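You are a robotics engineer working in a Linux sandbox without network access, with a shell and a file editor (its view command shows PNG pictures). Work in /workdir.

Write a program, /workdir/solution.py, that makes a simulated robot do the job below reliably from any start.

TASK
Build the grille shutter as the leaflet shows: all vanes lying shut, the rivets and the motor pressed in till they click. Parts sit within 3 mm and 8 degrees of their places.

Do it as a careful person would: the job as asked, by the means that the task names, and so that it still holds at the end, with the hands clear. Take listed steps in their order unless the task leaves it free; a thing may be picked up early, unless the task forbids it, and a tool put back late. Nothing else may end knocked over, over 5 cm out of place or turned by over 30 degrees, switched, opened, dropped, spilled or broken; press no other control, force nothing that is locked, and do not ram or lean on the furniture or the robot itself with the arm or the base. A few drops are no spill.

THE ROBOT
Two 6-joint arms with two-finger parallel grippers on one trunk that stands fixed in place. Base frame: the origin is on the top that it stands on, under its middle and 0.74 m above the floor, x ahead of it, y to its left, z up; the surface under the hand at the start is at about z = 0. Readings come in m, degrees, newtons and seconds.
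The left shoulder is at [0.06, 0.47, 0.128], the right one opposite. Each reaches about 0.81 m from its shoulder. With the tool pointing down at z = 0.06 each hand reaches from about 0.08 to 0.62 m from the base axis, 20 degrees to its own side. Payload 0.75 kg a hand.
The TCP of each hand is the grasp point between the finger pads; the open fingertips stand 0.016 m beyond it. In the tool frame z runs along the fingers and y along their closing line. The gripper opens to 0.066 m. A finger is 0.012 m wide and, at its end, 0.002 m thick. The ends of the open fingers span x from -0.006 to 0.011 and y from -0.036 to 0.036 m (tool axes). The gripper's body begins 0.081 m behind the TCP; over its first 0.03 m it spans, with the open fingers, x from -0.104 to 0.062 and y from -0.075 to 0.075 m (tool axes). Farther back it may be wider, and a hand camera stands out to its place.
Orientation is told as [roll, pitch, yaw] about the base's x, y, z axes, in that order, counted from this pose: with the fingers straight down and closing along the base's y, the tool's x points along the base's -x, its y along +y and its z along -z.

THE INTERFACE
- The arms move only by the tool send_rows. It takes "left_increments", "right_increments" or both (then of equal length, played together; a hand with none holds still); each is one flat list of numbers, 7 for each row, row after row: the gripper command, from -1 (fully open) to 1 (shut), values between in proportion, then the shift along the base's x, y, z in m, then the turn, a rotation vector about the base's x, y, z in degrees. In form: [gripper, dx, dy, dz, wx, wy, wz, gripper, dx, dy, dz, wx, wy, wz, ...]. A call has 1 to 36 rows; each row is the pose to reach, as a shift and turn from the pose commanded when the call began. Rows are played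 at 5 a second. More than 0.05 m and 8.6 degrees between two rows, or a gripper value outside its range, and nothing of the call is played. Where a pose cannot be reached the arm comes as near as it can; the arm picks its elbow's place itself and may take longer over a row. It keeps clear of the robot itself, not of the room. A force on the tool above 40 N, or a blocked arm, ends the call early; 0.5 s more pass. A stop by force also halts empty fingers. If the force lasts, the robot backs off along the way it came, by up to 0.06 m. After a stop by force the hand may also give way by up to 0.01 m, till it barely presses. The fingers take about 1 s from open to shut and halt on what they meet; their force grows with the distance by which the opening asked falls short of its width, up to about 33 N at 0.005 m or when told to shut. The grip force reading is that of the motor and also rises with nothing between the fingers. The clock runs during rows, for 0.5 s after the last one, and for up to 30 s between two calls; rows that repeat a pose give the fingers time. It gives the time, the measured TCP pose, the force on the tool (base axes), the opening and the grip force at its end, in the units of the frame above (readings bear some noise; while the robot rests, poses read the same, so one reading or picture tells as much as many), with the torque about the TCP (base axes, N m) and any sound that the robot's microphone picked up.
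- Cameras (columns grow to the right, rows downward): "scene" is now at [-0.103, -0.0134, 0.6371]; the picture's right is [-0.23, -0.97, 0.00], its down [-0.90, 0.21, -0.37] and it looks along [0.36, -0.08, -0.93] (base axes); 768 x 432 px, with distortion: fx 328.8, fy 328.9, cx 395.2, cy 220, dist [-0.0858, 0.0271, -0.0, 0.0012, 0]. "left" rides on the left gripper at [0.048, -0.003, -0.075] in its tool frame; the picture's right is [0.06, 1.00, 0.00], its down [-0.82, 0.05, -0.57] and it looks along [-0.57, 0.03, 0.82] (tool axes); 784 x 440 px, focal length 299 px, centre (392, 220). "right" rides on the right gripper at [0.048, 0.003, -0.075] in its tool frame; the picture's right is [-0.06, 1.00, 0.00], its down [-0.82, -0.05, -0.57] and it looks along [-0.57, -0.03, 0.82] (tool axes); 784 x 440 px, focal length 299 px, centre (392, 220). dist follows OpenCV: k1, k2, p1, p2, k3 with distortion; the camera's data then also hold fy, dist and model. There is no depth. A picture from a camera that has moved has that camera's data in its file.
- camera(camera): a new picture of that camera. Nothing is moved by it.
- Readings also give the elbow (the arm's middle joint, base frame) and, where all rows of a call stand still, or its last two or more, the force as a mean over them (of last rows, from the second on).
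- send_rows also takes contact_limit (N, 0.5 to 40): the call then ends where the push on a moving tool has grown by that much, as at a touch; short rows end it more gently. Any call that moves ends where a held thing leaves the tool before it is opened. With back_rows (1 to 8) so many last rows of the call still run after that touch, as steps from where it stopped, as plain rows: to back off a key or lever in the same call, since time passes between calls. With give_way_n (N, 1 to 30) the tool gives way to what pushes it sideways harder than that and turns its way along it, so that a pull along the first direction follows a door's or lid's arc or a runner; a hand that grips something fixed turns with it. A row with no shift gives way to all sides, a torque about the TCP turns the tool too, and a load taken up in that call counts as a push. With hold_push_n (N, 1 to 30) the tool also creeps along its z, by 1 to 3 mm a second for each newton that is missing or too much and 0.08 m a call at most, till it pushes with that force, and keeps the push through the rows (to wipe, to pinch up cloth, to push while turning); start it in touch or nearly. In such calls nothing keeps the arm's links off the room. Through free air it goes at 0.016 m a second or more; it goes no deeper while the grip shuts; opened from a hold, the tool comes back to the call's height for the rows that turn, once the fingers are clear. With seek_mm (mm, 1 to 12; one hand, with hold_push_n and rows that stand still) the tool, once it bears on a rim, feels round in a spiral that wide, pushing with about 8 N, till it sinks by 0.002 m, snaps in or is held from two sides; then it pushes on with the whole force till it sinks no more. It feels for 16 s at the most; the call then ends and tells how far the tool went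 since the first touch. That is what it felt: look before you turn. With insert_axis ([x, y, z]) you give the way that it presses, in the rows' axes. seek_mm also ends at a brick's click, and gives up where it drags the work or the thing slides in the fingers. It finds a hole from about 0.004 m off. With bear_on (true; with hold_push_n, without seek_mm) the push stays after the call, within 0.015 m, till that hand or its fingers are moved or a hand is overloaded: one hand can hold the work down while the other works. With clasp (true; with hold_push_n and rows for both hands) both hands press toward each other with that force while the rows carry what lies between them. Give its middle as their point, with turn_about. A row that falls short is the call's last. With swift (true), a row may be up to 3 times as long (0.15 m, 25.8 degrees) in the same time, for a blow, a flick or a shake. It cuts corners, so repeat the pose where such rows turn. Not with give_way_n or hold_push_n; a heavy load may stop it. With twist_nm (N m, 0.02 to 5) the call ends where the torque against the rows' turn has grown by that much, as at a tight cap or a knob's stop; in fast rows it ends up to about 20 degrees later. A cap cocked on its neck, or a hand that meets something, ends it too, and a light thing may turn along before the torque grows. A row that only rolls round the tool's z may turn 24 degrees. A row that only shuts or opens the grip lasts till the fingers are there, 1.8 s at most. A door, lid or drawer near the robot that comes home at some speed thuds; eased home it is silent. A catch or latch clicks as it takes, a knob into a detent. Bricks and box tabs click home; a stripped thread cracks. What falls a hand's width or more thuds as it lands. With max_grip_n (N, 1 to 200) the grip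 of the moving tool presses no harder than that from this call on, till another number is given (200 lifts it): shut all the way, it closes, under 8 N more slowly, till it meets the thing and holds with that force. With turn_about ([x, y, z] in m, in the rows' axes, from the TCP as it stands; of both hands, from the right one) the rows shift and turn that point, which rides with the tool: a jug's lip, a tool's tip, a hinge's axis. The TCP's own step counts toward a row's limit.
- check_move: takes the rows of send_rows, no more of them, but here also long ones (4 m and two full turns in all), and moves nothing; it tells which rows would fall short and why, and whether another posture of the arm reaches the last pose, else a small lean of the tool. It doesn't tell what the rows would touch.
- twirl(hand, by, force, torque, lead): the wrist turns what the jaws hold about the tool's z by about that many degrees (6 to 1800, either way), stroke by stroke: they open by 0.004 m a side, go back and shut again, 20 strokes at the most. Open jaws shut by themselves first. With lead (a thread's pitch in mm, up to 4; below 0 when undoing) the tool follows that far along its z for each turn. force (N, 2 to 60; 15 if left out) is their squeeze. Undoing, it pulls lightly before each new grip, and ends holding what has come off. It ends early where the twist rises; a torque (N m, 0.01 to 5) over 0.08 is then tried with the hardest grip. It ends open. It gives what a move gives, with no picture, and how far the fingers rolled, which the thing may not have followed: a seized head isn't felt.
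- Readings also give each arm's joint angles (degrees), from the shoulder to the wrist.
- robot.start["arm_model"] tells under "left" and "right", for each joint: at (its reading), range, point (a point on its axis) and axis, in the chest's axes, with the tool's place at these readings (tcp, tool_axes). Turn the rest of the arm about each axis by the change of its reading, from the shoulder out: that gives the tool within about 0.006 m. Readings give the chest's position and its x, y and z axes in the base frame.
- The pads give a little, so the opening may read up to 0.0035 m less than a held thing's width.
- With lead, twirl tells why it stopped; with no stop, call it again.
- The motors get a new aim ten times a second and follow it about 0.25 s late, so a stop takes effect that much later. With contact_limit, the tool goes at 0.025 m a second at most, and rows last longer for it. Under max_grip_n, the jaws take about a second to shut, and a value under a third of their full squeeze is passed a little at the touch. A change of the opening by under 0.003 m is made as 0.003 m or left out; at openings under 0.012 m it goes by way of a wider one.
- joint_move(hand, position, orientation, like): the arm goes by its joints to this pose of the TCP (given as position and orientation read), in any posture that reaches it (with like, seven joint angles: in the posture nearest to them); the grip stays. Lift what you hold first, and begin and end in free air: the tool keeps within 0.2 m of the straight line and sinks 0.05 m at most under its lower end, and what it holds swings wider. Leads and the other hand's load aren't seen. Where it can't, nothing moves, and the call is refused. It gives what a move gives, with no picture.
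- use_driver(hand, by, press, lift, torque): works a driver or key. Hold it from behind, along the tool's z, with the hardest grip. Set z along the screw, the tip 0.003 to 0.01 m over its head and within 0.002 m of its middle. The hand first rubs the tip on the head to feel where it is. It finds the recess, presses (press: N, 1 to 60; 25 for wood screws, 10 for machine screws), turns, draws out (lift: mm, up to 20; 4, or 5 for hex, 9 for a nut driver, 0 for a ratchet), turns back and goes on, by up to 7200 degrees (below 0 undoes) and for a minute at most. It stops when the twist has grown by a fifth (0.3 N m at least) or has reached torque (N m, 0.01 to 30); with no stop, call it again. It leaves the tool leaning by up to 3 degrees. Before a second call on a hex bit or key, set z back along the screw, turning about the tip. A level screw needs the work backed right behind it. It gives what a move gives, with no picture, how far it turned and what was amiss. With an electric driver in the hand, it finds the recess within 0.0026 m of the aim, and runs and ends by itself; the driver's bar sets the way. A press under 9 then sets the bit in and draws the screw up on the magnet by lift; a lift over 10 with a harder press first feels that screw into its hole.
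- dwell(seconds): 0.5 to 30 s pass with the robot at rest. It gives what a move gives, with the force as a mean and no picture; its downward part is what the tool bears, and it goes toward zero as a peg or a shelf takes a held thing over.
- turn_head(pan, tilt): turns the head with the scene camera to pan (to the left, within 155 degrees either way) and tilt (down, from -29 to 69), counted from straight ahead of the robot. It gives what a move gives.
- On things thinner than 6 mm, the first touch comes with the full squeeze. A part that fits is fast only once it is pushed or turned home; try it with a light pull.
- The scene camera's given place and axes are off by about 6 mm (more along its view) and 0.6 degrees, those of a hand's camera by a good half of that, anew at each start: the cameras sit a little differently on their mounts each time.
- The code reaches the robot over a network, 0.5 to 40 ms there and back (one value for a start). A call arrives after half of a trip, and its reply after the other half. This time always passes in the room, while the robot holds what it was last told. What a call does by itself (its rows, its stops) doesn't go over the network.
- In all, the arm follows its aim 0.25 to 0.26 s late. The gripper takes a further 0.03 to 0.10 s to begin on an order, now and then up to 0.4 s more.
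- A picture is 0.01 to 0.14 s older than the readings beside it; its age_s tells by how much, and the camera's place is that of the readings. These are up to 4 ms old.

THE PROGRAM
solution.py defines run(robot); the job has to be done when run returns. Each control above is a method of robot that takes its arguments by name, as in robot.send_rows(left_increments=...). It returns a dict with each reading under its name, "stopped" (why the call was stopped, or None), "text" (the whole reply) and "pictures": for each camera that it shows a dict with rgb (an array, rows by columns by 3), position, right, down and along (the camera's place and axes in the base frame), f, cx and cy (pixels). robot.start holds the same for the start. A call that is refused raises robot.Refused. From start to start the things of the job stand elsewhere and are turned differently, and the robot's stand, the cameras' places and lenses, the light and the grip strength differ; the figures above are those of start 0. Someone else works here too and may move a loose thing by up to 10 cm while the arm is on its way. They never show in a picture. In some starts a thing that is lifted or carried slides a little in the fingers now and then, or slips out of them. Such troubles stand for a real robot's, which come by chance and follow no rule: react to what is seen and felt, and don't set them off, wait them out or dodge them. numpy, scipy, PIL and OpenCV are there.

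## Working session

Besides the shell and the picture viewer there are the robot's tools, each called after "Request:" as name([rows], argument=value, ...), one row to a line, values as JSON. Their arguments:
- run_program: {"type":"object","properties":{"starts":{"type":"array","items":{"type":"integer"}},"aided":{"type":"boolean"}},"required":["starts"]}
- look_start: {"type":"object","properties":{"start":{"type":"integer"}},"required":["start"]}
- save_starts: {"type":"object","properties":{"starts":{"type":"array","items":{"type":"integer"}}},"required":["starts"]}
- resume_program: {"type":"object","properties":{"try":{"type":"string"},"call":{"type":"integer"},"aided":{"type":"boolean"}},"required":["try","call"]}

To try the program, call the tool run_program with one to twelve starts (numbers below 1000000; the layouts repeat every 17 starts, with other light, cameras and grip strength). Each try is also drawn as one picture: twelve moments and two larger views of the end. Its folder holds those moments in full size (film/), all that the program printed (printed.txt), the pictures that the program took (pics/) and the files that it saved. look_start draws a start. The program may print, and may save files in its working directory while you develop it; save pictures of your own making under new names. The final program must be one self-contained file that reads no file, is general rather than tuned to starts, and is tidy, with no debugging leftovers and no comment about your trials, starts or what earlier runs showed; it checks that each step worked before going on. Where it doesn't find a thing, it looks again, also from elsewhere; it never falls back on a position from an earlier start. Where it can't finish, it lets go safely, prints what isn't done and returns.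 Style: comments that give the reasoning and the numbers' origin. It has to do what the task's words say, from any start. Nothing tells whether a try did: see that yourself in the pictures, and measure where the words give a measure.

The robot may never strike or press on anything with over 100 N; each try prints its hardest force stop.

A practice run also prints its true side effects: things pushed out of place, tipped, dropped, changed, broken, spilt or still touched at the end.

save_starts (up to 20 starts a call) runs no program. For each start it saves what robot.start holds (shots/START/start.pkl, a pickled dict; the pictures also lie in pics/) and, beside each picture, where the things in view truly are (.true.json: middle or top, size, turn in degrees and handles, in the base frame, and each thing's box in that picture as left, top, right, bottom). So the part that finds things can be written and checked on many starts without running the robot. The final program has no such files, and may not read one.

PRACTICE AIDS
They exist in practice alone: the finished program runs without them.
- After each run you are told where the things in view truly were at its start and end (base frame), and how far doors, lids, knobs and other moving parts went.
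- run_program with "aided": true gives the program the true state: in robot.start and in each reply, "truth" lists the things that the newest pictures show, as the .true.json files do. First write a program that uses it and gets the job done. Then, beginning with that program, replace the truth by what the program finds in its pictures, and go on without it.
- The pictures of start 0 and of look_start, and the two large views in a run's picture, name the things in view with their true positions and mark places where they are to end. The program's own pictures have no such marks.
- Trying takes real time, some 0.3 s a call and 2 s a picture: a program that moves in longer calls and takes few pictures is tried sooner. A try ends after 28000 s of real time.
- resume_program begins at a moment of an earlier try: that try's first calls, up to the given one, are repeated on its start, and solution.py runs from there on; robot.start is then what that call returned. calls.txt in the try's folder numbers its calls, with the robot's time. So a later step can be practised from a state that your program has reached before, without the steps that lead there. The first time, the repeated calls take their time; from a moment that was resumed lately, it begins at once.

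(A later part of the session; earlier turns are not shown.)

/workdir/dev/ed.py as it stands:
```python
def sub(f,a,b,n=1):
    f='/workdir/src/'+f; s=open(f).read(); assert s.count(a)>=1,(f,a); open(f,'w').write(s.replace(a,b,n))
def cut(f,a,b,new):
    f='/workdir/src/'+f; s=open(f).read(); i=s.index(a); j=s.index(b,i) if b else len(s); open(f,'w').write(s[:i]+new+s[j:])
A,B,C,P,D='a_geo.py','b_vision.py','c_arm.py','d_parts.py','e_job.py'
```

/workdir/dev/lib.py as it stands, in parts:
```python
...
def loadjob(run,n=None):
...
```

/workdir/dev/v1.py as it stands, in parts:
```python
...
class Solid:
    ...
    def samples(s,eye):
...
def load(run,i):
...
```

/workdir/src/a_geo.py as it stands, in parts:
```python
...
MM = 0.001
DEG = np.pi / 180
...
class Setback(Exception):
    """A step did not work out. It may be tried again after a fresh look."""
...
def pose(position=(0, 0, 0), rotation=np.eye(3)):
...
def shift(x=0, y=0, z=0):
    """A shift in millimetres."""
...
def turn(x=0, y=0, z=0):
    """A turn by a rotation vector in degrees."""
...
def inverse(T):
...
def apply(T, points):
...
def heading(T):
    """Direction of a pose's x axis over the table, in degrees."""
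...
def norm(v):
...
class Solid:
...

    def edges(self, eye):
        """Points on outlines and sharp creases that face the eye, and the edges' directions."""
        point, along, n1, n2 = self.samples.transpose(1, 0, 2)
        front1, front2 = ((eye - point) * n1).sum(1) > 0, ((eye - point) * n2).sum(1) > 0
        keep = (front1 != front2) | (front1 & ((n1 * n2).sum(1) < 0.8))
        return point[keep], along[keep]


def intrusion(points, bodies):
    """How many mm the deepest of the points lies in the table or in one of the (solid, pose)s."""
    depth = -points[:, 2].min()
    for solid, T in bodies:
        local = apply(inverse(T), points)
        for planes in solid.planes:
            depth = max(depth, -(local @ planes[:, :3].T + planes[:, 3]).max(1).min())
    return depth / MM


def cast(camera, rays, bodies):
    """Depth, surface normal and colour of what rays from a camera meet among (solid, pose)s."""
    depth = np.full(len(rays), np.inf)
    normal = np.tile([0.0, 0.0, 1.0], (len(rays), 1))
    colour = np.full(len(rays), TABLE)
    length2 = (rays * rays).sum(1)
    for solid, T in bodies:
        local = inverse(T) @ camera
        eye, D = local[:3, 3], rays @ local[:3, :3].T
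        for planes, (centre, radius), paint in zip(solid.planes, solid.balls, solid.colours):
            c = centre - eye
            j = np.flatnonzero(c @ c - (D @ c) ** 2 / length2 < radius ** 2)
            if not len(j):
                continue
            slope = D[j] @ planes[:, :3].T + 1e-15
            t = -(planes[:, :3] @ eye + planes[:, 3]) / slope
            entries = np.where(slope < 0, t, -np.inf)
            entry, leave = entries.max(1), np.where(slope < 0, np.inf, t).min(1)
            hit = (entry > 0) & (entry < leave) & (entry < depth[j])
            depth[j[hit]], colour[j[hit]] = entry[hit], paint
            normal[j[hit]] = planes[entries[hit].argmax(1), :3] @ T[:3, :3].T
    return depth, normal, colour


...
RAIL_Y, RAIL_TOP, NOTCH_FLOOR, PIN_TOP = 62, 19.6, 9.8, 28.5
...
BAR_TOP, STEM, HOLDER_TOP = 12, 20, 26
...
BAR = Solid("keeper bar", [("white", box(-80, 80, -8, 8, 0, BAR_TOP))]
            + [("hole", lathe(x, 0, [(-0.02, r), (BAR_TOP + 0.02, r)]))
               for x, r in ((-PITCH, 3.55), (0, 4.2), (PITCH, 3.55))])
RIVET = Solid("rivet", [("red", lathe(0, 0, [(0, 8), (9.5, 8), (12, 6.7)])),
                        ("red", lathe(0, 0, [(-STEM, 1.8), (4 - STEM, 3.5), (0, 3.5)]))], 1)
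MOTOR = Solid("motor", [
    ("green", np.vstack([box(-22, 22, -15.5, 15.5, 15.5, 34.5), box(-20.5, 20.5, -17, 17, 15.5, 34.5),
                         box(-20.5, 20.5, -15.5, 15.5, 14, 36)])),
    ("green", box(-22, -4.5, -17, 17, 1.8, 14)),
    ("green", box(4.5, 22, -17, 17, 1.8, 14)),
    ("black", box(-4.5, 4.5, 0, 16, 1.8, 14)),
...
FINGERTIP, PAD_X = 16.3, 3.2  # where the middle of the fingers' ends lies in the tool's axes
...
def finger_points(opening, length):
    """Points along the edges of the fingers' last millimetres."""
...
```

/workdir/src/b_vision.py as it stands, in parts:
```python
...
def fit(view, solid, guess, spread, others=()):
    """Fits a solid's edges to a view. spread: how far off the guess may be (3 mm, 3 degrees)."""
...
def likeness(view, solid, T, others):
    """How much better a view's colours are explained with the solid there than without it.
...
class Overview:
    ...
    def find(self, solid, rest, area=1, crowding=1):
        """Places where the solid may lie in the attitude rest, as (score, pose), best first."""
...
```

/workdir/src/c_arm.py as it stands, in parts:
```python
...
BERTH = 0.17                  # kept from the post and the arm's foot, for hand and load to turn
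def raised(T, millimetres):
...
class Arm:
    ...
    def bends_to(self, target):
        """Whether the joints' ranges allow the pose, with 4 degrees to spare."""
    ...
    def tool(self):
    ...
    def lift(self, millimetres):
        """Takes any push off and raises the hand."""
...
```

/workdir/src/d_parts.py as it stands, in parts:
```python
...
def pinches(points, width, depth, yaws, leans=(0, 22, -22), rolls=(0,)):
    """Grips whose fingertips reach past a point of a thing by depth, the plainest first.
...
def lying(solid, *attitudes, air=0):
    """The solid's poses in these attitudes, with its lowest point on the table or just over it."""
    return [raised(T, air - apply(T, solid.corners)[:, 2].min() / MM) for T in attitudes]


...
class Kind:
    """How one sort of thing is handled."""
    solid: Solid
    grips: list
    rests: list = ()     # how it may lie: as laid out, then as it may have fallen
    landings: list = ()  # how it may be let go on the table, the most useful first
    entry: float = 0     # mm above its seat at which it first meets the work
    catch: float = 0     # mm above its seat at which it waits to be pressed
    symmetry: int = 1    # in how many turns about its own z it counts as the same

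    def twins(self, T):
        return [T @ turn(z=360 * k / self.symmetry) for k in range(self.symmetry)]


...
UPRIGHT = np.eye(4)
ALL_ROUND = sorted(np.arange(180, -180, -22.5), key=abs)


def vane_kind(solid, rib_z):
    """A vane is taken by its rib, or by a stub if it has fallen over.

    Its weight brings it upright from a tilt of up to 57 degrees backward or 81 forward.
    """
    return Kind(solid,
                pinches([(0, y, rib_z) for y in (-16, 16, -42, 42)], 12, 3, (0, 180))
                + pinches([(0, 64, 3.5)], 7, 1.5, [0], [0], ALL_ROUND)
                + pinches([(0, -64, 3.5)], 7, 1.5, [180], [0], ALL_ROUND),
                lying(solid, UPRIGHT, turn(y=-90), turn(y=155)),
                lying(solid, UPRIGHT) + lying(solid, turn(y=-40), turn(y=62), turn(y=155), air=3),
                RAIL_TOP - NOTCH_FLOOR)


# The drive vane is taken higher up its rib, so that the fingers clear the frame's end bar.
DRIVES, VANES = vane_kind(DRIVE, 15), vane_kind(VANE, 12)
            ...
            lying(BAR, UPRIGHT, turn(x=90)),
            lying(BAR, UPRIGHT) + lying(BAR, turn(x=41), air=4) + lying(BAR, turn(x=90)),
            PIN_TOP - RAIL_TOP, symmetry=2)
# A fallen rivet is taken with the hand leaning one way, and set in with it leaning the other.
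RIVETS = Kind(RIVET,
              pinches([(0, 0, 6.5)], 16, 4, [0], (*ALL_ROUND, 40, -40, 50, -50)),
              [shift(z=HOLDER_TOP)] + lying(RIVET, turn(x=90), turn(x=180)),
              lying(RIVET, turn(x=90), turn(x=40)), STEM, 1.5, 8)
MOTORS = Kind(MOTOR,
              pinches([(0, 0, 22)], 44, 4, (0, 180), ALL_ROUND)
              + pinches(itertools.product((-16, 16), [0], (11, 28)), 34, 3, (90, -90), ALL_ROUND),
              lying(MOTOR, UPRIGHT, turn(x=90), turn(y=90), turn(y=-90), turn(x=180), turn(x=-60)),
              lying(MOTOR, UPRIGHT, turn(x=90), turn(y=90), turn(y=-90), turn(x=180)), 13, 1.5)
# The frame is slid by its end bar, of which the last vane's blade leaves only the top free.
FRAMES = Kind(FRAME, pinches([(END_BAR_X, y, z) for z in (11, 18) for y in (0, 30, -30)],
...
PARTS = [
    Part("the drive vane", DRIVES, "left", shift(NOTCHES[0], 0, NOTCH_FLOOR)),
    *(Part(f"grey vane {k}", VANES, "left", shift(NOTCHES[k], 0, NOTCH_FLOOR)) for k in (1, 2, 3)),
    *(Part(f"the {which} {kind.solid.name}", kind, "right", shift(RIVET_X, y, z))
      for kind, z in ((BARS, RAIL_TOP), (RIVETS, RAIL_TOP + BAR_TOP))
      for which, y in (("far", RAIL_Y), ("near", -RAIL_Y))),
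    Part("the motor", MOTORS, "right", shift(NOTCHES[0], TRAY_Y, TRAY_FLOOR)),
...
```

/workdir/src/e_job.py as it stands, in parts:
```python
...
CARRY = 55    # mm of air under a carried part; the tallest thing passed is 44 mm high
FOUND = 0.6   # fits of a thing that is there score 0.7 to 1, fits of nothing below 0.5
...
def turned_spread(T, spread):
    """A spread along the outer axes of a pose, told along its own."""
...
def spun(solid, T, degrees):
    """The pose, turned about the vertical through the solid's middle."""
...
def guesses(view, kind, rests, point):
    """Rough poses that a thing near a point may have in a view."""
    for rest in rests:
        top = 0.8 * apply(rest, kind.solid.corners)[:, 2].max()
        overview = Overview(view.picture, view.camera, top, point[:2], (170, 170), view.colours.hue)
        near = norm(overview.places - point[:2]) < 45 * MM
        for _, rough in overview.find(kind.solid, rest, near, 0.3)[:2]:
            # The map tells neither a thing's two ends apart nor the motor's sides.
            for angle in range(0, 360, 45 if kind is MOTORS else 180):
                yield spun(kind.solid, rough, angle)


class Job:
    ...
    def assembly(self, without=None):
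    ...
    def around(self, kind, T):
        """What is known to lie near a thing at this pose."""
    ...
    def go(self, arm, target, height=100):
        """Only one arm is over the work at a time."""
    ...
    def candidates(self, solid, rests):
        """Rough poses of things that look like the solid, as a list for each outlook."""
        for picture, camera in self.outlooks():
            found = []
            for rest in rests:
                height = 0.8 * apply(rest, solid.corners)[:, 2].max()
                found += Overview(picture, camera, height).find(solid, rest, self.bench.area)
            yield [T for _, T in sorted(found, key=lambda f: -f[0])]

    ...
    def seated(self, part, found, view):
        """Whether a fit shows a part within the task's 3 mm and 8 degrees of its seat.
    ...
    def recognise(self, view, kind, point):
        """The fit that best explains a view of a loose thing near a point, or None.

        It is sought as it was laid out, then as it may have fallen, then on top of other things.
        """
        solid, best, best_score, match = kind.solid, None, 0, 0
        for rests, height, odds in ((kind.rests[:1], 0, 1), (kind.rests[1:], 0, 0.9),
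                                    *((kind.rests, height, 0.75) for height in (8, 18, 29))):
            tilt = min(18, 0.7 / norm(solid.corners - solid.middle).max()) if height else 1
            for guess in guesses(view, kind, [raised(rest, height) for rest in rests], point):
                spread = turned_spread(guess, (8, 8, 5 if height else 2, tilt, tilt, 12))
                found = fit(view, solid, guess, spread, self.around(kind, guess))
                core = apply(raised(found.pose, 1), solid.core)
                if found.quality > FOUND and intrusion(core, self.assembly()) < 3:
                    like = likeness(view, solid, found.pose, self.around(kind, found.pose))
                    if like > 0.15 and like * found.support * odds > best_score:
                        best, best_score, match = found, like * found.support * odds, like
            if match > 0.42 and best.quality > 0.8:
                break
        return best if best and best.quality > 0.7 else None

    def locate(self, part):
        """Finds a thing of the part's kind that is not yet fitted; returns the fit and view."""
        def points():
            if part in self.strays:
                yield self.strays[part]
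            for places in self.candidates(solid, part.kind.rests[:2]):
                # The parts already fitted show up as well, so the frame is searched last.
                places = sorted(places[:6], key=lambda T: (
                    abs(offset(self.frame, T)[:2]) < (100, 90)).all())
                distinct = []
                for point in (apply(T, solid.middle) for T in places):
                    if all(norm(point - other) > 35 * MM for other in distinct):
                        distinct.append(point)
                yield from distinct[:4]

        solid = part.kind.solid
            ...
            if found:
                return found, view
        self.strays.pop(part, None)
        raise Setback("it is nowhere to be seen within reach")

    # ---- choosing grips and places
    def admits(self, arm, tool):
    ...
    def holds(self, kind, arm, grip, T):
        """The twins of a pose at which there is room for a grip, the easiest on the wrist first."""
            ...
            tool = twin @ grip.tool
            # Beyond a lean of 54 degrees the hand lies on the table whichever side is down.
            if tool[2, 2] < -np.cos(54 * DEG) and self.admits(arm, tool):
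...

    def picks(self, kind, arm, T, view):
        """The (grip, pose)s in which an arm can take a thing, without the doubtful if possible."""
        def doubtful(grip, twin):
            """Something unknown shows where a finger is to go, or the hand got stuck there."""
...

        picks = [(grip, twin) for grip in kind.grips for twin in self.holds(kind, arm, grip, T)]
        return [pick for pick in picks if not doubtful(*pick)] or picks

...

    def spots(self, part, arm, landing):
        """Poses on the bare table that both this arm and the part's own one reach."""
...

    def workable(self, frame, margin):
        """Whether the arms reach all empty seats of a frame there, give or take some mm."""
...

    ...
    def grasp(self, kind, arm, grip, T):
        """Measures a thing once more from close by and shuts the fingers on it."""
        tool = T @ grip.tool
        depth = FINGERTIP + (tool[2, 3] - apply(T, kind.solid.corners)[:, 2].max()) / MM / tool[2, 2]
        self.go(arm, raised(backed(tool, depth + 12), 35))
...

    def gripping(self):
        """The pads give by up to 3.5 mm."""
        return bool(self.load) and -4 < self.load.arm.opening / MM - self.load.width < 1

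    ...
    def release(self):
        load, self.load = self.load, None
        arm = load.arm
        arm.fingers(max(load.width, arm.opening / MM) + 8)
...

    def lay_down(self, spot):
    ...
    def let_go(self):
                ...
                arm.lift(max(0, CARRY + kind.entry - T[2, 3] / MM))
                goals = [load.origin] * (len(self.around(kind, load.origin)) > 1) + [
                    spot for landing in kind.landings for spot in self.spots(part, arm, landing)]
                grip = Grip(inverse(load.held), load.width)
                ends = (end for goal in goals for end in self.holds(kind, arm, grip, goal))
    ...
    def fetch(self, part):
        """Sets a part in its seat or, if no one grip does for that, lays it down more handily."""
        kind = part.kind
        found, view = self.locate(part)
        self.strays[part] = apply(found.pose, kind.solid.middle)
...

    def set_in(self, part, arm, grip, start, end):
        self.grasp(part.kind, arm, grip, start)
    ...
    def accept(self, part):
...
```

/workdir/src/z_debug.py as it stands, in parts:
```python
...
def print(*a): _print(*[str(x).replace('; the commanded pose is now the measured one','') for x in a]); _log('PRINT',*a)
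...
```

View /workdir/dev/a.png

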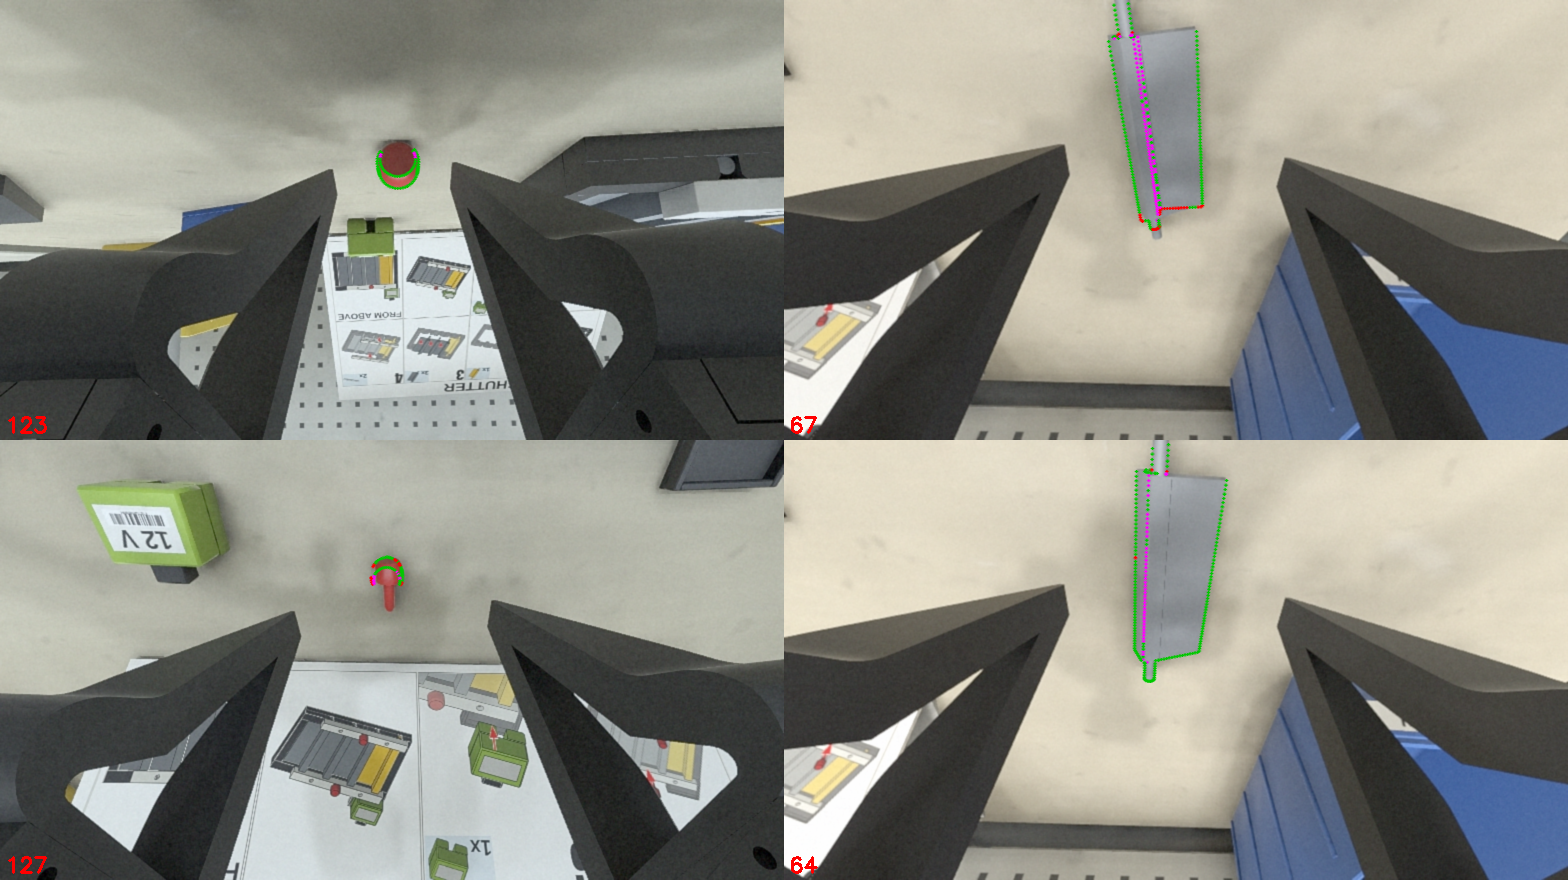

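```bash
cd /workdir; python - <<'E'
exec(open('dev/ed.py').read())
cut(A,'def intrusion(','def cast(','''def intrusion(points, bodies):
    """How many mm the deepest of the points lies in one of the (solid, pose)s."""
    return -min((apply(inverse(T), points) @ planes[:, :3].T + planes[:, 3]).max(1).min()
                for solid, T in bodies for planes in solid.planes) / MM


''')
sub(A,'''    def edges(self, eye):''','''    def heights(self, T):
        """Its lowest and highest point at a pose, in mm."""
        z = apply(T, self.corners)[:, 2] / MM
        return z.min(), z.max()

    def edges(self, eye):''')
sub(P,"raised(T, air - apply(T, solid.corners)[:, 2].min() / MM)","raised(T, air - solid.heights(T)[0])")
sub(P,"landings: list = ()  # how it may be let go on the table, the most useful first","landings: list = ()  # how it may be let go on the table so that it ends upright")
sub(P,"ALL_ROUND = sorted(np.arange(180, -180, -22.5), key=abs)\n",'''ALL_ROUND = sorted(np.arange(180, -180, -22.5), key=abs)
# A fallen part is taken with the hand leaning one way, and put down with it leaning the other.
# There is room for some 40 to 55 degrees either way, so these leans come in finer steps.
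LEANS = ALL_ROUND + [a + b for a in (45, -45, 135, -135) for b in (7, -7, 14, -14)]
''')
cut(P,'''    return Kind(solid,
                pinches([(0, y, rib_z)''','''# The drive vane is taken''','''    by_stub = [grip for depth in (8, 4.5, 1.5) for y, yaw in ((63, 0), (-63, 180))
               for grip in pinches([(0, y, 3.5)], 7, depth, [yaw], [0], ALL_ROUND)]
    return Kind(solid,
                pinches([(0, y, rib_z) for y in (-16, 16, -42, 42)], 12, 3, (0, 180)) + by_stub,
                lying(solid, UPRIGHT, turn(y=-90), turn(y=155)),
                lying(solid, UPRIGHT) + lying(solid, turn(y=-40), turn(y=66), air=3),
                RAIL_TOP - NOTCH_FLOOR)


''')
sub(P,"lying(BAR, UPRIGHT) + lying(BAR, turn(x=41), air=4) + lying(BAR, turn(x=90)),","lying(BAR, UPRIGHT) + lying(BAR, turn(x=41), air=5),")
cut(P,"# A fallen rivet is taken","# The frame is slid",'''RIVETS = Kind(RIVET,
              pinches([(0, 0, 6.5)], 16, 4, [0]) + pinches([(0, 0, 5)], 16, 1.5, [0], LEANS),
              [shift(z=HOLDER_TOP)] + lying(RIVET, turn(x=90), turn(x=180)), [], STEM, 1.5, 24)
MOTORS = Kind(MOTOR,
              pinches([(0, 0, 22)], 44, 4, (0, 180), LEANS)
              + pinches(itertools.product((-16, 16), [0], (11, 28)), 34, 3, (90, -90), LEANS),
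              lying(MOTOR, UPRIGHT, turn(x=90), turn(y=90), turn(y=-90), turn(x=180), turn(x=-60)),
              lying(MOTOR, UPRIGHT) + lying(MOTOR, turn(x=20), turn(y=20), turn(y=-20), air=2),
              13, 1.5)
''')
sub(P,'''      for which, y in (("far", RAIL_Y), ("near", -RAIL_Y))),''','''      for which, y in (("near", -RAIL_Y), ("far", RAIL_Y))),''')
sub(D,"        top = 0.8 * apply(rest, kind.solid.corners)[:, 2].max()\n","        top = 0.8 * kind.solid.heights(rest)[1] * MM\n")
sub(D,"height = 0.8 * apply(rest, solid.corners)[:, 2].max()","height = 0.8 * solid.heights(rest)[1] * MM")
sub(D,"depth = FINGERTIP + (tool[2, 3] - apply(T, kind.solid.corners)[:, 2].max()) / MM / tool[2, 2]","depth = FINGERTIP + (tool[2, 3] / MM - kind.solid.heights(T)[1]) / tool[2, 2]")
cut(D,'''        for rests, height, odds in ((kind.rests[:1]''','''        return best if best and''','''        for rests, height, odds in ((kind.rests[:1], 0, 1), (kind.rests[1:], 0, 0.9),
                                    *((kind.rests, height, 0.75) for height in (8, 18, 29))):
            # The smaller a thing, the more it may be tilted and the less its size tells its height.
            size = norm(solid.corners - solid.middle).max() / MM
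            rise, tilt = (5, min(18, 700 / size)) if height else (size / 40, 1)
            for guess in guesses(view, kind, [raised(rest, height) for rest in rests], point):
                spread = turned_spread(guess, (8, 8, rise, tilt, tilt, 12))
                found = fit(view, solid, guess, spread, self.around(kind, guess))
                if (found.quality > FOUND and solid.heights(found.pose)[0] > -6
                        and intrusion(apply(found.pose, solid.core), self.assembly()) < 3):
                    like = likeness(view, solid, found.pose, self.around(kind, found.pose))
                    if like > 0.15 and like * found.support * odds > best_score:
                        best, best_score, match = found, like * found.support * odds, like
            if match > 0.42 and best.quality > (0.93 if odds == 1 else 0.85):
                break
''')
cut(D,'''    def locate(self, part):''','''        def points():''','''    def locate(self, part):
        """Yields the fit and view of each thing of the part's kind that is not yet fitted."""
''')
sub(D,'''                return found, view
        self.strays.pop(part, None)
        raise Setback("it is nowhere to be seen within reach")
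''','''                yield found, view
''')
cut(D,'''            # Beyond a lean of 54''','''    def picks(''','''            # Beyond a lean of 62 degrees the hand lies on the work whichever side is down.
            if tool[2, 2] < -np.cos(62 * DEG) and self.admits(arm, tool):
                fingers = apply(tool, np.vstack([finger_points(grip.width + gap, 45)
                                                 for gap in (3, 12)]))
                if (fingers[:, 2].min() / MM > min(0, kind.solid.heights(T)[0]) + 1.5
                        and intrusion(fingers, [(kind.solid, twin), *self.around(kind, twin)]) < 0
                        and arm.bends_to(tool)):
                    yield twin

''')
sub(D,'''        return [pick for pick in picks if not doubtful(*pick)] or picks''','''        picks.sort(key=lambda pick: round((pick[1] @ pick[0].tool)[2, 2], 1))  # upright hand first
        return [pick for pick in picks if not doubtful(*pick)] or picks''')
cut(D,'''    def spots(self''','''    def workable(''','''    def spots(self, part, attitudes):
        """Poses on the bare table that the part's own arm reaches, and some that both do."""
        places = np.mgrid[0.04:0.33:0.02, -0.3:0.31:0.02].reshape(2, -1).T
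        handy = {side: (abs(norm(places - arm.shoulder) - 0.4) < 0.16) & (norm(places) > BERTH)
                 for side, arm in self.arms.items()}
        spots = []
        for attitude, yaw in itertools.product(attitudes, ALL_ROUND):
            T = turn(z=heading(self.frame) + yaw) @ attitude
            outline = apply(T, part.kind.solid.samples[::5, 0])[:, :2]
            rooms = np.array([self.bench.room(outline + place) for place in places])
            for room in (rooms * handy[part.side], rooms * handy["left"] * handy["right"]):
                while room.max() > 18 * MM:
                    place = places[room.argmax()]
                    spots.append(pose((*place, 0)) @ T)
                    room[norm(places - place) < 0.09] = 0
        return spots

    def stations(self, part):
        """Lists of poses to bring a thing to: its seat, then those ever more moves from it."""
        def possible(arm, grip, T):
            return next(self.holds(kind, arm, grip, T), None) is not None

        kind = part.kind
        goals = [raised(self.frame @ part.seat, kind.catch)]
        yield goals
        goals = self.spots(part, kind.landings) or goals
        yield goals
        fallen = self.spots(part, kind.rests[1:])
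        for _ in range(2):
            onward = [(arm, grip) for arm in self.arms.values() for grip in kind.grips
                      if any(possible(arm, grip, goal) for goal in goals)]
            # A thing may turn by a few degrees as it is let go.
            goals = [spot for spot in fallen if any(
                all(possible(arm, grip, spun(kind.solid, spot, angle)) for angle in (-7, 7))
                for arm, grip in onward)]
            yield goals

''')
sub(D,'''                goals = [load.origin] * (len(self.around(kind, load.origin)) > 1) + [
                    spot for landing in kind.landings for spot in self.spots(part, arm, landing)]
''','''                goals = ([load.origin] * (len(self.around(kind, load.origin)) > 1)
                         + self.spots(part, kind.landings + kind.rests[1:]))
''')
cut(D,'''        kind = part.kind
        found, view = self.locate(part)''','''    def set_in(''','''        kind, finds = part.kind, self.locate(part)
        found, view = next(finds, (None, None))
        if found is None:
            self.strays.pop(part, None)
            raise Setback("it is nowhere to be seen within reach")
        if kind is RIVETS and part.seat[1, 3] < 0 and found.pose[2, 2] < 0.8:
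            # Only the far seat has room for a leaning hand, so a fallen rivet is kept for that.
            found, view = next((find for find in finds if find[0].pose[2, 2] > 0.8), (found, view))
        self.strays[part] = apply(found.pose, kind.solid.middle)
        if self.seated(part, found, view):
            return self.accept(part)
        arms = sorted(self.arms.values(), key=lambda arm: arm.side != part.side)
        for moves, goals in enumerate(self.stations(part)):
            for arm in arms:
                plan = self.plan(kind, arm, self.picks(kind, arm, found.pose, view), goals)
                if plan and moves == 0:
                    return self.set_in(part, arm, *plan)
                if plan:
                    self.grasp(kind, arm, *plan[:2])
                    arm.lift(CARRY)
                    self.strays[part] = apply(plan[2], kind.solid.middle)
                    return self.lay_down(plan[2])
        raise Setback("there is no way to grip it")

''')
E
cat > dev/q9.py <<'E'
exec(open('/workdir/dev/lib.py').read())
# chains of moves for fallen parts, offline
rng=np.random.default_rng(1)
for run in sys.argv[1].split(','):
  ST=pickle.load(open(f'/workdir/runs/{run}/fits.pkl','rb'))[3]
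  for pi in eval(sys.argv[2]):
    n=min([n for n in ST if len(pickle.loads(ST[n])['fitted'])==pi] or [max(ST)]); j=loadjob(run,n); j.fitted=PARTS[:pi]; part=PARTS[pi]; kind=part.kind
    t=time.time(); S=[]
    for g in j.stations(part): S.append(g); print('%d (%.0fs)'%(len(g),time.time()-t),end=' ')
    print(run,part.name)
    for ri,rest in enumerate(kind.rests[1:]):
        sp=j.spots(part,[rest]); out=[]
        for T in [spun(kind.solid,sp[k],rng.uniform(-11,11)) for k in rng.integers(len(sp),size=4)]:
            s=''; t=time.time()
            for it in range(6):
                plan=None
                for m,goals in enumerate(S):
                    for arm in sorted(j.arms.values(),key=lambda a:a.side!=part.side):
                        picks=[(g,tw) for g in kind.grips for tw in j.holds(kind,arm,g,T)]; picks.sort(key=lambda p:round((p[1]@p[0].tool)[2,2],1))
                        plan=j.plan(kind,arm,picks,goals)
                        if plan: break
                    if plan: break
                if not plan: s+='X'; break
                s+='%d%s(%d,%d)'%(m,arm.side[0],*[np.arccos(-(X@plan[0].tool)[2,2].clip(-1,1))/DEG for X in plan[1:]]); T=plan[2]
                if m<2: break
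            out.append(s+' %.0fs'%(time.time()-t))
        print('   rest',ri+1,' | '.join(out))
E
timeout 570 python dev/q9.py 023_start4 "[1,5,7]"
```

```text
1 (0s) 104 (0s) 4 (3s) 33 (4s) 023_start4 grey vane 1
   rest 1 X 0s | X 0s | X 0s | X 0s
   rest 2 2l(2,2)1l(42,46) 1s | 2l(2,2)1l(42,46) 1s | 2l(2,2)1l(42,46) 1s | 1l(42,46) 0s
1 (0s) 42 (0s) 22 (1s) 22 (2s) 023_start4 the far keeper bar
   rest 1 1r(0,49) 0s | 1r(0,49) 0s | 1r(0,49) 0s | 1r(0,49) 0s
1 (0s) 1 (0s) 5 (4s) 96 (6s) 023_start4 the far rivet
   rest 1 2r(15,0)0r(30,59) 1s | 2r(14,0)0r(30,59) 1s | 2r(15,0)0r(30,59) 1s | 0r(30,59) 0s
   rest 2 X 7s | X 8s | X 9s | X 7s
```

```bash
cd /workdir; python - <<'E'
exec(open('dev/ed.py').read())
sub(P,'''    """A vane is taken by its rib, or by a stub if it has fallen over.
''','''    """A vane is taken by its rib, or by its blade or a stub if it has fallen over.
''')
cut(P,'''    by_stub = [grip''','''                lying(solid, UPRIGHT, turn(y=-90)''','''    grips = pinches([(0, y, rib_z) for y in (-16, 16, -42, 42)], 12, 3, (0, 180))
    grips += pinches([(28, 0, 2.6)], 2.8, 4, (0, 180), [0], (90, -90))
    for depth, (y, yaw) in itertools.product((8, 4.5), ((63, 0), (-63, 180))):
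        grips += pinches([(0, y, 3.5)], 7, depth, [yaw], [0], ALL_ROUND)
    return Kind(solid, grips,
''')
sub(D,'''                for arm, grip in onward)]
            yield goals
''','''                for arm, grip in onward)]
            yield goals
        # What stands on its head is first tipped over on to its side.
        yield self.spots(part, lying(kind.solid, turn(x=128), air=2))
''')
sub(D,'''        return bool(self.load) and -4 < self.load.arm.opening / MM - self.load.width < 1''','''        load = self.load
        return bool(load) and max(0.7, load.width - 4) < load.arm.opening / MM < load.width + 1''')
E
grep -h "fingers<press" runs/023_start0/log.txt | cut -c1-140 | head -2
sed -i 's/size=4/size=3/' dev/q9.py
(timeout 570 python dev/q9.py 023_start0,023_start2 "[1,5,7,8]" > dev/o1.txt &  timeout 570 python dev/q9.py 023_start14,023_start16 "[0,4,7,8]" > dev/o2.txt; wait); cat dev/o1.txt dev/o2.txt
```

```text
c473 t558 r fingers<press<advance 3 [233.6 -41.9  79. ] [-0.5 -0.2 36.1] F [0.8, 1.2, 0.5] w0.0 25.1 
c546 t645 r fingers<press<advance 3 [107.7 -19.5  77.4] [-0.4  0.6 80.8] F [0.2, -0.4, 1.2] w0.0 24.0 
1 (0s) 17 (0s) 0 (1s) 0 (1s) 17 (2s) 023_start0 grey vane 1
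   rest 1 X 0s | X 0s | X 0s
   rest 2 4l(2,55)4l(55,55)4l(55,55)4l(55,55)4l(55,55)4l(55,55) 2s | 4l(2,55)4l(55,55)4l(55,55)4l(55,55)4l(55,55)4l(55,55) 2s | 4l(2,55)4l(55,55)4l(55,55)4l(55,55)4l(55,55)4l(55,55) 2s
1 (0s) 56 (0s) 27 (2s) 32 (3s) 30 (3s) 023_start0 the far keeper bar
   rest 1 1r(0,49) 0s | 1r(0,49) 0s | 1r(0,49) 0s
1 (0s) 1 (0s) 14 (4s) 69 (7s) 69 (7s) 023_start0 the far rivet
   rest 1 2r(0,15)0r(38,51) 0s | 0r(38,51) 0s | 0r(38,51) 0s
   rest 2 4r(0,51)2r(15,22)0r(38,51) 7s | 4r(0,51)2r(15,22)0r(38,51) 10s | 4r(0,51)2r(15,22)0r(38,51) 11s
1 (0s) 243 (1s) 258 (29s) 322 (46s) 61 (46s) 023_start0 the motor
   rest 1 1r(22,47) 0s | 0r(45,44) 0s | 1r(22,47) 0s
   rest 2 1r(22,47) 1s | 1r(22,47) 0s | 1r(22,47) 0s
   rest 3 1l(22,47) 1s | 1r(22,47) 0s | 1r(22,47) 1s
   rest 4 2r(31,58)1r(22,47) 1s | 2r(31,58)1r(22,47) 2s | 2r(31,58)1r(22,47) 2s
   rest 5 1r(14,45) 0s | 0r(28,31) 0s | 0r(28,31) 0s
1 (0s) 52 (0s) 0 (2s) 0 (2s) 34 (2s) 023_start2 grey vane 1
   rest 1 X 0s | X 0s | X 0s
   rest 2 4l(2,55)4l(55,55)4l(55,55)4l(55,55)4l(55,55)4l(55,55) 1s | 4l(2,55)4l(55,55)4l(55,55)4l(55,55)4l(55,55)4l(55,55) 1s | 4l(25,51)4l(55,55)4l(55,55)4l(55,55)4l(55,55)4l(55,55) 1s
1 (0s) 39 (0s) 21 (1s) 21 (2s) 20 (2s) 023_start2 the far keeper bar
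   rest 1 1r(0,49) 0s | 1r(0,49) 0s | 1r(0,49) 0s
1 (0s) 1 (0s) 11 (2s) 64 (5s) 64 (5s) 023_start2 the far rivet
   rest 1 2r(15,15)0r(31,59) 0s | 2r(15,15)0r(31,59) 0s | 0r(45,44) 0s
   rest 2 4r(0,51)2r(15,22)0r(31,59) 8s | 4r(0,51)2r(15,22)0r(31,59) 8s | 4r(0,51)2r(15,22)0r(31,59) 7s
1 (0s) 177 (1s) 185 (21s) 237 (34s) 48 (34s) 023_start2 the motor
   rest 1 1r(22,47) 0s | 1r(22,47) 0s | 1r(22,47) 0s
   rest 2 1r(22,47) 1s | 0l(30,58) 0s | 1r(22,47) 0s
   rest 3 1r(22,47) 1s | 2r(0,0)1r(22,47) 1s | 1r(22,47) 0s
   rest 4 2r(31,58)1r(22,47) 2s | 2r(31,58)1r(22,47) 2s | 2r(31,58)1r(22,47) 2s
   rest 5 0r(28,31) 0s | 0r(28,31) 0s | 0r(28,31) 0s
1 (0s) 102 (0s) 40 (3s) 72 (4s) 48 (4s) 023_start14 the drive vane
   rest 1 1l(0,50) 0s | 1l(0,50) 0s | 1l(0,50) 0s
   rest 2 2l(20,20)1l(42,46) 0s | 2l(25,25)1r(42,46) 0s | 2l(2,2)1r(42,46) 0s
1 (0s) 67 (0s) 28 (2s) 34 (3s) 32 (3s) 023_start14 the near keeper bar
   rest 1 1r(0,49) 0s | 1r(0,49) 0s | 1r(0,49) 0s
1 (0s) 1 (0s) 20 (5s) 104 (11s) 106 (11s) 023_start14 the far rivet
   rest 1 2r(0,15)0r(38,52) 1s | 0r(38,52) 0s | 2r(14,15)0r(38,52) 1s
   rest 2 4r(0,51)2r(15,22)0r(38,52) 11s | 4r(0,51)2r(15,22)0r(38,52) 13s | 4r(0,51)2r(15,22)0r(38,52) 15s
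1 (0s) 266 (1s) 276 (32s) 350 (48s) 55 (48s) 023_start14 the motor
   rest 1 1r(22,47) 0s | 1r(22,47) 0s | 1r(22,47) 0s
   rest 2 0l(31,58) 0s | 1r(22,47) 1s | 1r(22,47) 0s
   rest 3 1r(22,47) 0s | 1l(22,47) 0s | 1r(22,47) 0s
   rest 4 2r(31,58)1r(22,47) 2s | 2r(31,58)1r(22,47) 2s | 2r(31,58)1r(22,47) 1s
   rest 5 0r(28,30) 0s | 0r(28,30) 0s | 0r(28,30) 0s
1 (0s) 63 (0s) 33 (2s) 46 (3s) 26 (3s) 023_start16 the drive vane
   rest 1 1l(0,50) 0s | 1l(0,50) 0s | 1l(0,50) 0s
   rest 2 2l(2,2)1l(42,46) 0s | 1l(42,46) 0s | 1l(42,46) 0s
1 (0s) 52 (0s) 0 (1s) 0 (1s) 28 (1s) 023_start16 the near keeper bar
   rest 1 4r(0,37)4r(37,37)4r(37,37)4r(37,37)4r(37,37)4r(37,37) 2s | 4r(0,37)4r(37,37)4r(37,37)4r(37,37)4r(37,37)4r(37,37) 2s | 4r(0,37)4r(37,37)4r(37,37)4r(37,37)4r(37,37)4r(37,37) 2s
1 (0s) 1 (0s) 12 (3s) 87 (6s) 85 (7s) 023_start16 the far rivet
   rest 1 2r(14,14)0r(38,52) 0s | 2r(14,14)0r(38,52) 0s | 0r(38,52) 0s
   rest 2 4r(0,51)2r(15,22)0r(38,52) 10s | 4r(0,51)2r(15,22)0r(38,52) 7s | 4r(0,51)2r(15,22)0r(38,52) 8s
1 (0s) 269 (1s) 260 (30s) 332 (47s) 64 (47s) 023_start16 the motor
   rest 1 1r(22,47) 0s | 1r(22,47) 0s | 1r(22,47) 0s
   rest 2 1r(22,47) 1s | 1r(22,47) 1s | 0l(45,45) 0s
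   rest 3 2r(0,0)1r(22,47) 1s | 1r(22,47) 1s | 1r(22,47) 0s
   rest 4 2r(31,58)1r(22,47) 2s | 2r(31,58)1r(22,47) 1s | 2r(31,58)1r(22,47) 2s
   rest 5 0r(28,30) 0s | 0r(28,30) 0s | 0r(28,30) 0s
```

```bash
cd /workdir; python - <<'E'
exec(open('dev/ed.py').read())
sub(D,"np.mgrid[0.04:0.33:0.02, -0.3:0.31:0.02]","np.mgrid[0:0.37:0.02, -0.46:0.47:0.02]")
sub(D,"- 0.4) < 0.16) & (norm(places) > BERTH)","- 0.38) < 0.18) & (norm(places) > BERTH)")
sub(D,"while room.max() > 18 * MM:","while room.max() > 12 * MM:")
sub(D,"room[norm(places - place) < 0.09] = 0","room[norm(places - place) < 0.05] = 0")
sub(D,"def stations(self, part):","def stations(self, part, T):")
sub(D,'''        def possible(arm, grip, T):
            return next(self.holds(kind, arm, grip, T), None) is not None
''','''        def possible(arm, grip, goal):
            return next(self.holds(kind, arm, grip, goal), None) is not None
''')
sub(D,'''        # What stands on its head is first tipped over on to its side.
        yield self.spots(part, lying(kind.solid, turn(x=128), air=2))
''','')
sub(D,'''        fallen = self.spots(part, kind.rests[1:])
''','''        if T[2, 2] < -0.97:
            # What stands on its head is first tipped over on to its side.
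            yield self.spots(part, lying(kind.solid, turn(x=128), air=2))
        fallen = self.spots(part, [max(kind.rests[1:], key=lambda rest: rest[2, :3] @ T[2, :3])])
''')
sub('../dev/q9.py','''    t=time.time(); S=[]
    for g in j.stations(part): S.append(g); print('%d (%.0fs)'%(len(g),time.time()-t),end=' ')
''','')
sub('../dev/q9.py',"enumerate(S)","enumerate(j.stations(part,T))")
sub('../dev/q9.py',"s+='%d%s(%d,%d)'%(m,arm.side[0],","s+='%d%s[%d](%d,%d)'%(m,arm.side[0],len(goals),")
sub('../dev/q9.py',"                if m<2: break\n","                if m<2: break\n                if abs(T[2,2]+.616)<.02: T=lying(kind.solid,pose(T[:3,3])@pose(rotation=(pose(rotation=T[:3,:3])@(np.eye(4) if kind is not RIVETS else turn(z=-np.degrees(np.arctan2(T[2,0],T[2,1]))))@turn(x=-38))[:3,:3]))[0]\n")
E
(timeout 570 python dev/q9.py 023_start0,023_start2 "[1,5,7]" > dev/o1.txt &  timeout 570 python dev/q9.py 023_start6,023_start16 "[0,1,4,8]" > dev/o2.txt; wait); cat dev/o1.txt dev/o2.txt
```

```text
023_start0 grey vane 1
   rest 1 1l[261](0,50) 1s | 1l[261](0,50) 1s | 1l[261](0,50) 1s
   rest 2 2l[15](2,2)1l[261](42,46) 6s | 1l[261](42,46) 1s | 2l[15](2,2)1l[261](42,46) 6s
023_start0 the far keeper bar
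   rest 1 1r[205](0,49) 1s | 1r[205](0,49) 1s | 1r[205](0,49) 1s
023_start0 the far rivet
   rest 1 2r[78](15,15)0r[1](38,51) 8s | 2r[78](15,15)0r[1](38,51) 8s | 0r[1](38,51) 0s
   rest 2 2r[309](0,51)0r[1](37,51) 3s | 2r[309](0,51)0r[1](37,51) 2s | 2r[309](0,51)0r[1](37,51) 3s
023_start2 grey vane 1
   rest 1 1l[388](0,50) 1s | 1l[388](0,50) 1s | 1l[388](0,50) 1s
   rest 2 2l[23](2,2)1l[388](42,46) 8s | 2l[23](2,2)1l[388](42,46) 8s | 2l[23](2,2)1l[388](42,46) 8s
023_start2 the far keeper bar
   rest 1 1r[258](0,49) 1s | 1r[258](0,49) 1s | 1r[258](0,49) 1s
023_start2 the far rivet
   rest 1 0r[1](38,52) 0s | 2r[55](15,15)0r[1](31,59) 8s | 2r[55](0,15)0r[1](31,59) 8s
   rest 2 2r[295](0,51)2r[55](15,15)0r[1](31,59) 10s | 2r[295](0,51)2r[55](15,15)0r[1](31,59) 10s | 2r[295](0,51)2r[55](15,15)0r[1](31,59) 10s
023_start6 the drive vane
   rest 1 1l[365](0,50) 1s | 1l[365](0,50) 1s | 1l[365](0,50) 1s
   rest 2 1l[365](42,46) 1s | 1l[365](42,46) 1s | 1l[365](42,46) 1s
023_start6 grey vane 1
   rest 1 1l[382](0,50) 1s | 1l[382](0,50) 1s | 1l[382](0,50) 1s
   rest 2 2l[15](2,2)1l[382](42,46) 7s | 2l[15](2,2)1l[382](42,46) 7s | 2l[15](2,2)1l[382](42,46) 7s
023_start6 the near keeper bar
   rest 1 1r[247](0,49) 1s | 1r[247](0,49) 1s | 1r[247](0,49) 1s
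023_start6 the motor
   rest 1 1r[944](22,47) 2s | 1r[944](22,47) 2s | X 91s
   rest 2 0l[1](38,52) 0s | 1r[944](22,47) 2s | 1r[944](22,47) 2s
   rest 3 1r[944](22,47) 2s | 1r[944](22,47) 2s | 1r[944](22,47) 2s
   rest 4 2r[244](0,51)1r[944](22,47) 5s | 2r[244](0,51)1r[944](22,47) 5s | 2r[244](0,51)1r[944](22,47) 5s
   rest 5 1r[944](14,45) 1s | 0r[1](29,30) 0s | 0r[1](28,30) 0s
023_start16 the drive vane
   rest 1 1l[375](0,50) 1s | 1l[375](0,50) 1s | 1l[375](0,50) 1s
   rest 2 2l[21](2,2)1l[375](42,46) 7s | 2l[21](2,2)1l[375](42,46) 8s | 2l[21](2,2)1l[375](42,46) 8s
023_start16 grey vane 1
   rest 1 1l[390](0,50) 1s | 1l[390](0,50) 1s | 1l[390](0,50) 1s
   rest 2 2l[20](2,2)1l[390](42,46) 8s | 2l[20](2,2)1l[390](42,46) 8s | 2l[20](2,2)1l[390](42,46) 8s
023_start16 the near keeper bar
   rest 1 1r[194](0,49) 1s | 1r[194](0,49) 1s | 1r[194](0,49) 1s
023_start16 the motor
   rest 1 1r[1013](22,47) 2s | 1r[1013](22,47) 1s | 2r[244](0,0)1r[1013](22,47) 88s
   rest 2 1r[1013](22,47) 2s | 1r[1013](22,47) 2s | 1r[1013](22,47) 2s
   rest 3 1r[1013](22,47) 2s | 1r[1013](22,47) 2s | 1r[1013](22,47) 2s
   rest 4 2r[246](0,51)1r[1013](22,47) 5s | 2r[246](0,51)1r[1013](22,47) 5s | 2r[246](0,52)1r[1013](22,47) 5s
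   rest 5 0r[1](28,30) 0s | 0r[1](28,30) 0s | 0r[1](28,30) 0s
```

```bash
cd /workdir; ls; wc -l src/*; cat dev/x3.py; cat dev/build.sh
```

```text
dev
pics
runs
shots
solution.py
src
start0
  277 src/a_geo.py
  312 src/b_vision.py
  328 src/c_arm.py
  111 src/d_parts.py
  612 src/e_job.py
   94 src/z_debug.py
 1734 total

# test hook: open the fingers in the middle of some carries
_DROP=[None]; _DONE=set(); _RNG=[]; _PD={'drive vane':.4,'vane':.3,'keeper bar':.5,'rivet':.6,'motor':.8}
_si=Job.set_in
def _si2(s,part,arm,*a):
    if not _RNG: _RNG.append(np.random.default_rng(int(abs(s.frame[0,3])*1e9)%100000+_SEED))
    r=_RNG[0]
    if part not in _DONE:
        _DONE.add(part)
        if r.random()<_PD[part.kind.solid.name]: _DROP[0]=int(r.integers(3,21))
    try: return _si(s,part,arm,*a)
    finally: _DROP[0]=None
Job.set_in=_si2
_pl=Arm.play
def _play3(s,aims):
    if _DROP[0] is not None and s.grip==1 and not np.array_equal(aims[-1],s.aim):
        k=_DROP[0]
        if k<len(aims):
            _DROP[0]=None; _pl(s,aims[:k+1]); s.set_opening(s.opening*1e3+5); _pl(s,(aims[k+1:k+3] or aims[-1:])); s.fingers(0); raise Setback('TEST DROP at %s'%(s.tool[:3,3]*1e3).round())
        _DROP[0]-=len(aims)
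    _pl(s,aims)
Arm.play=_play3
_SEED=0
cd /workdir; if [ "$1" = final ]; then cat src/[a-y]_*.py > solution.py; else cat src/[a-z]_*.py $1 > solution.py; fi; python -c "import ast;ast.parse(open('solution.py').read())"
```

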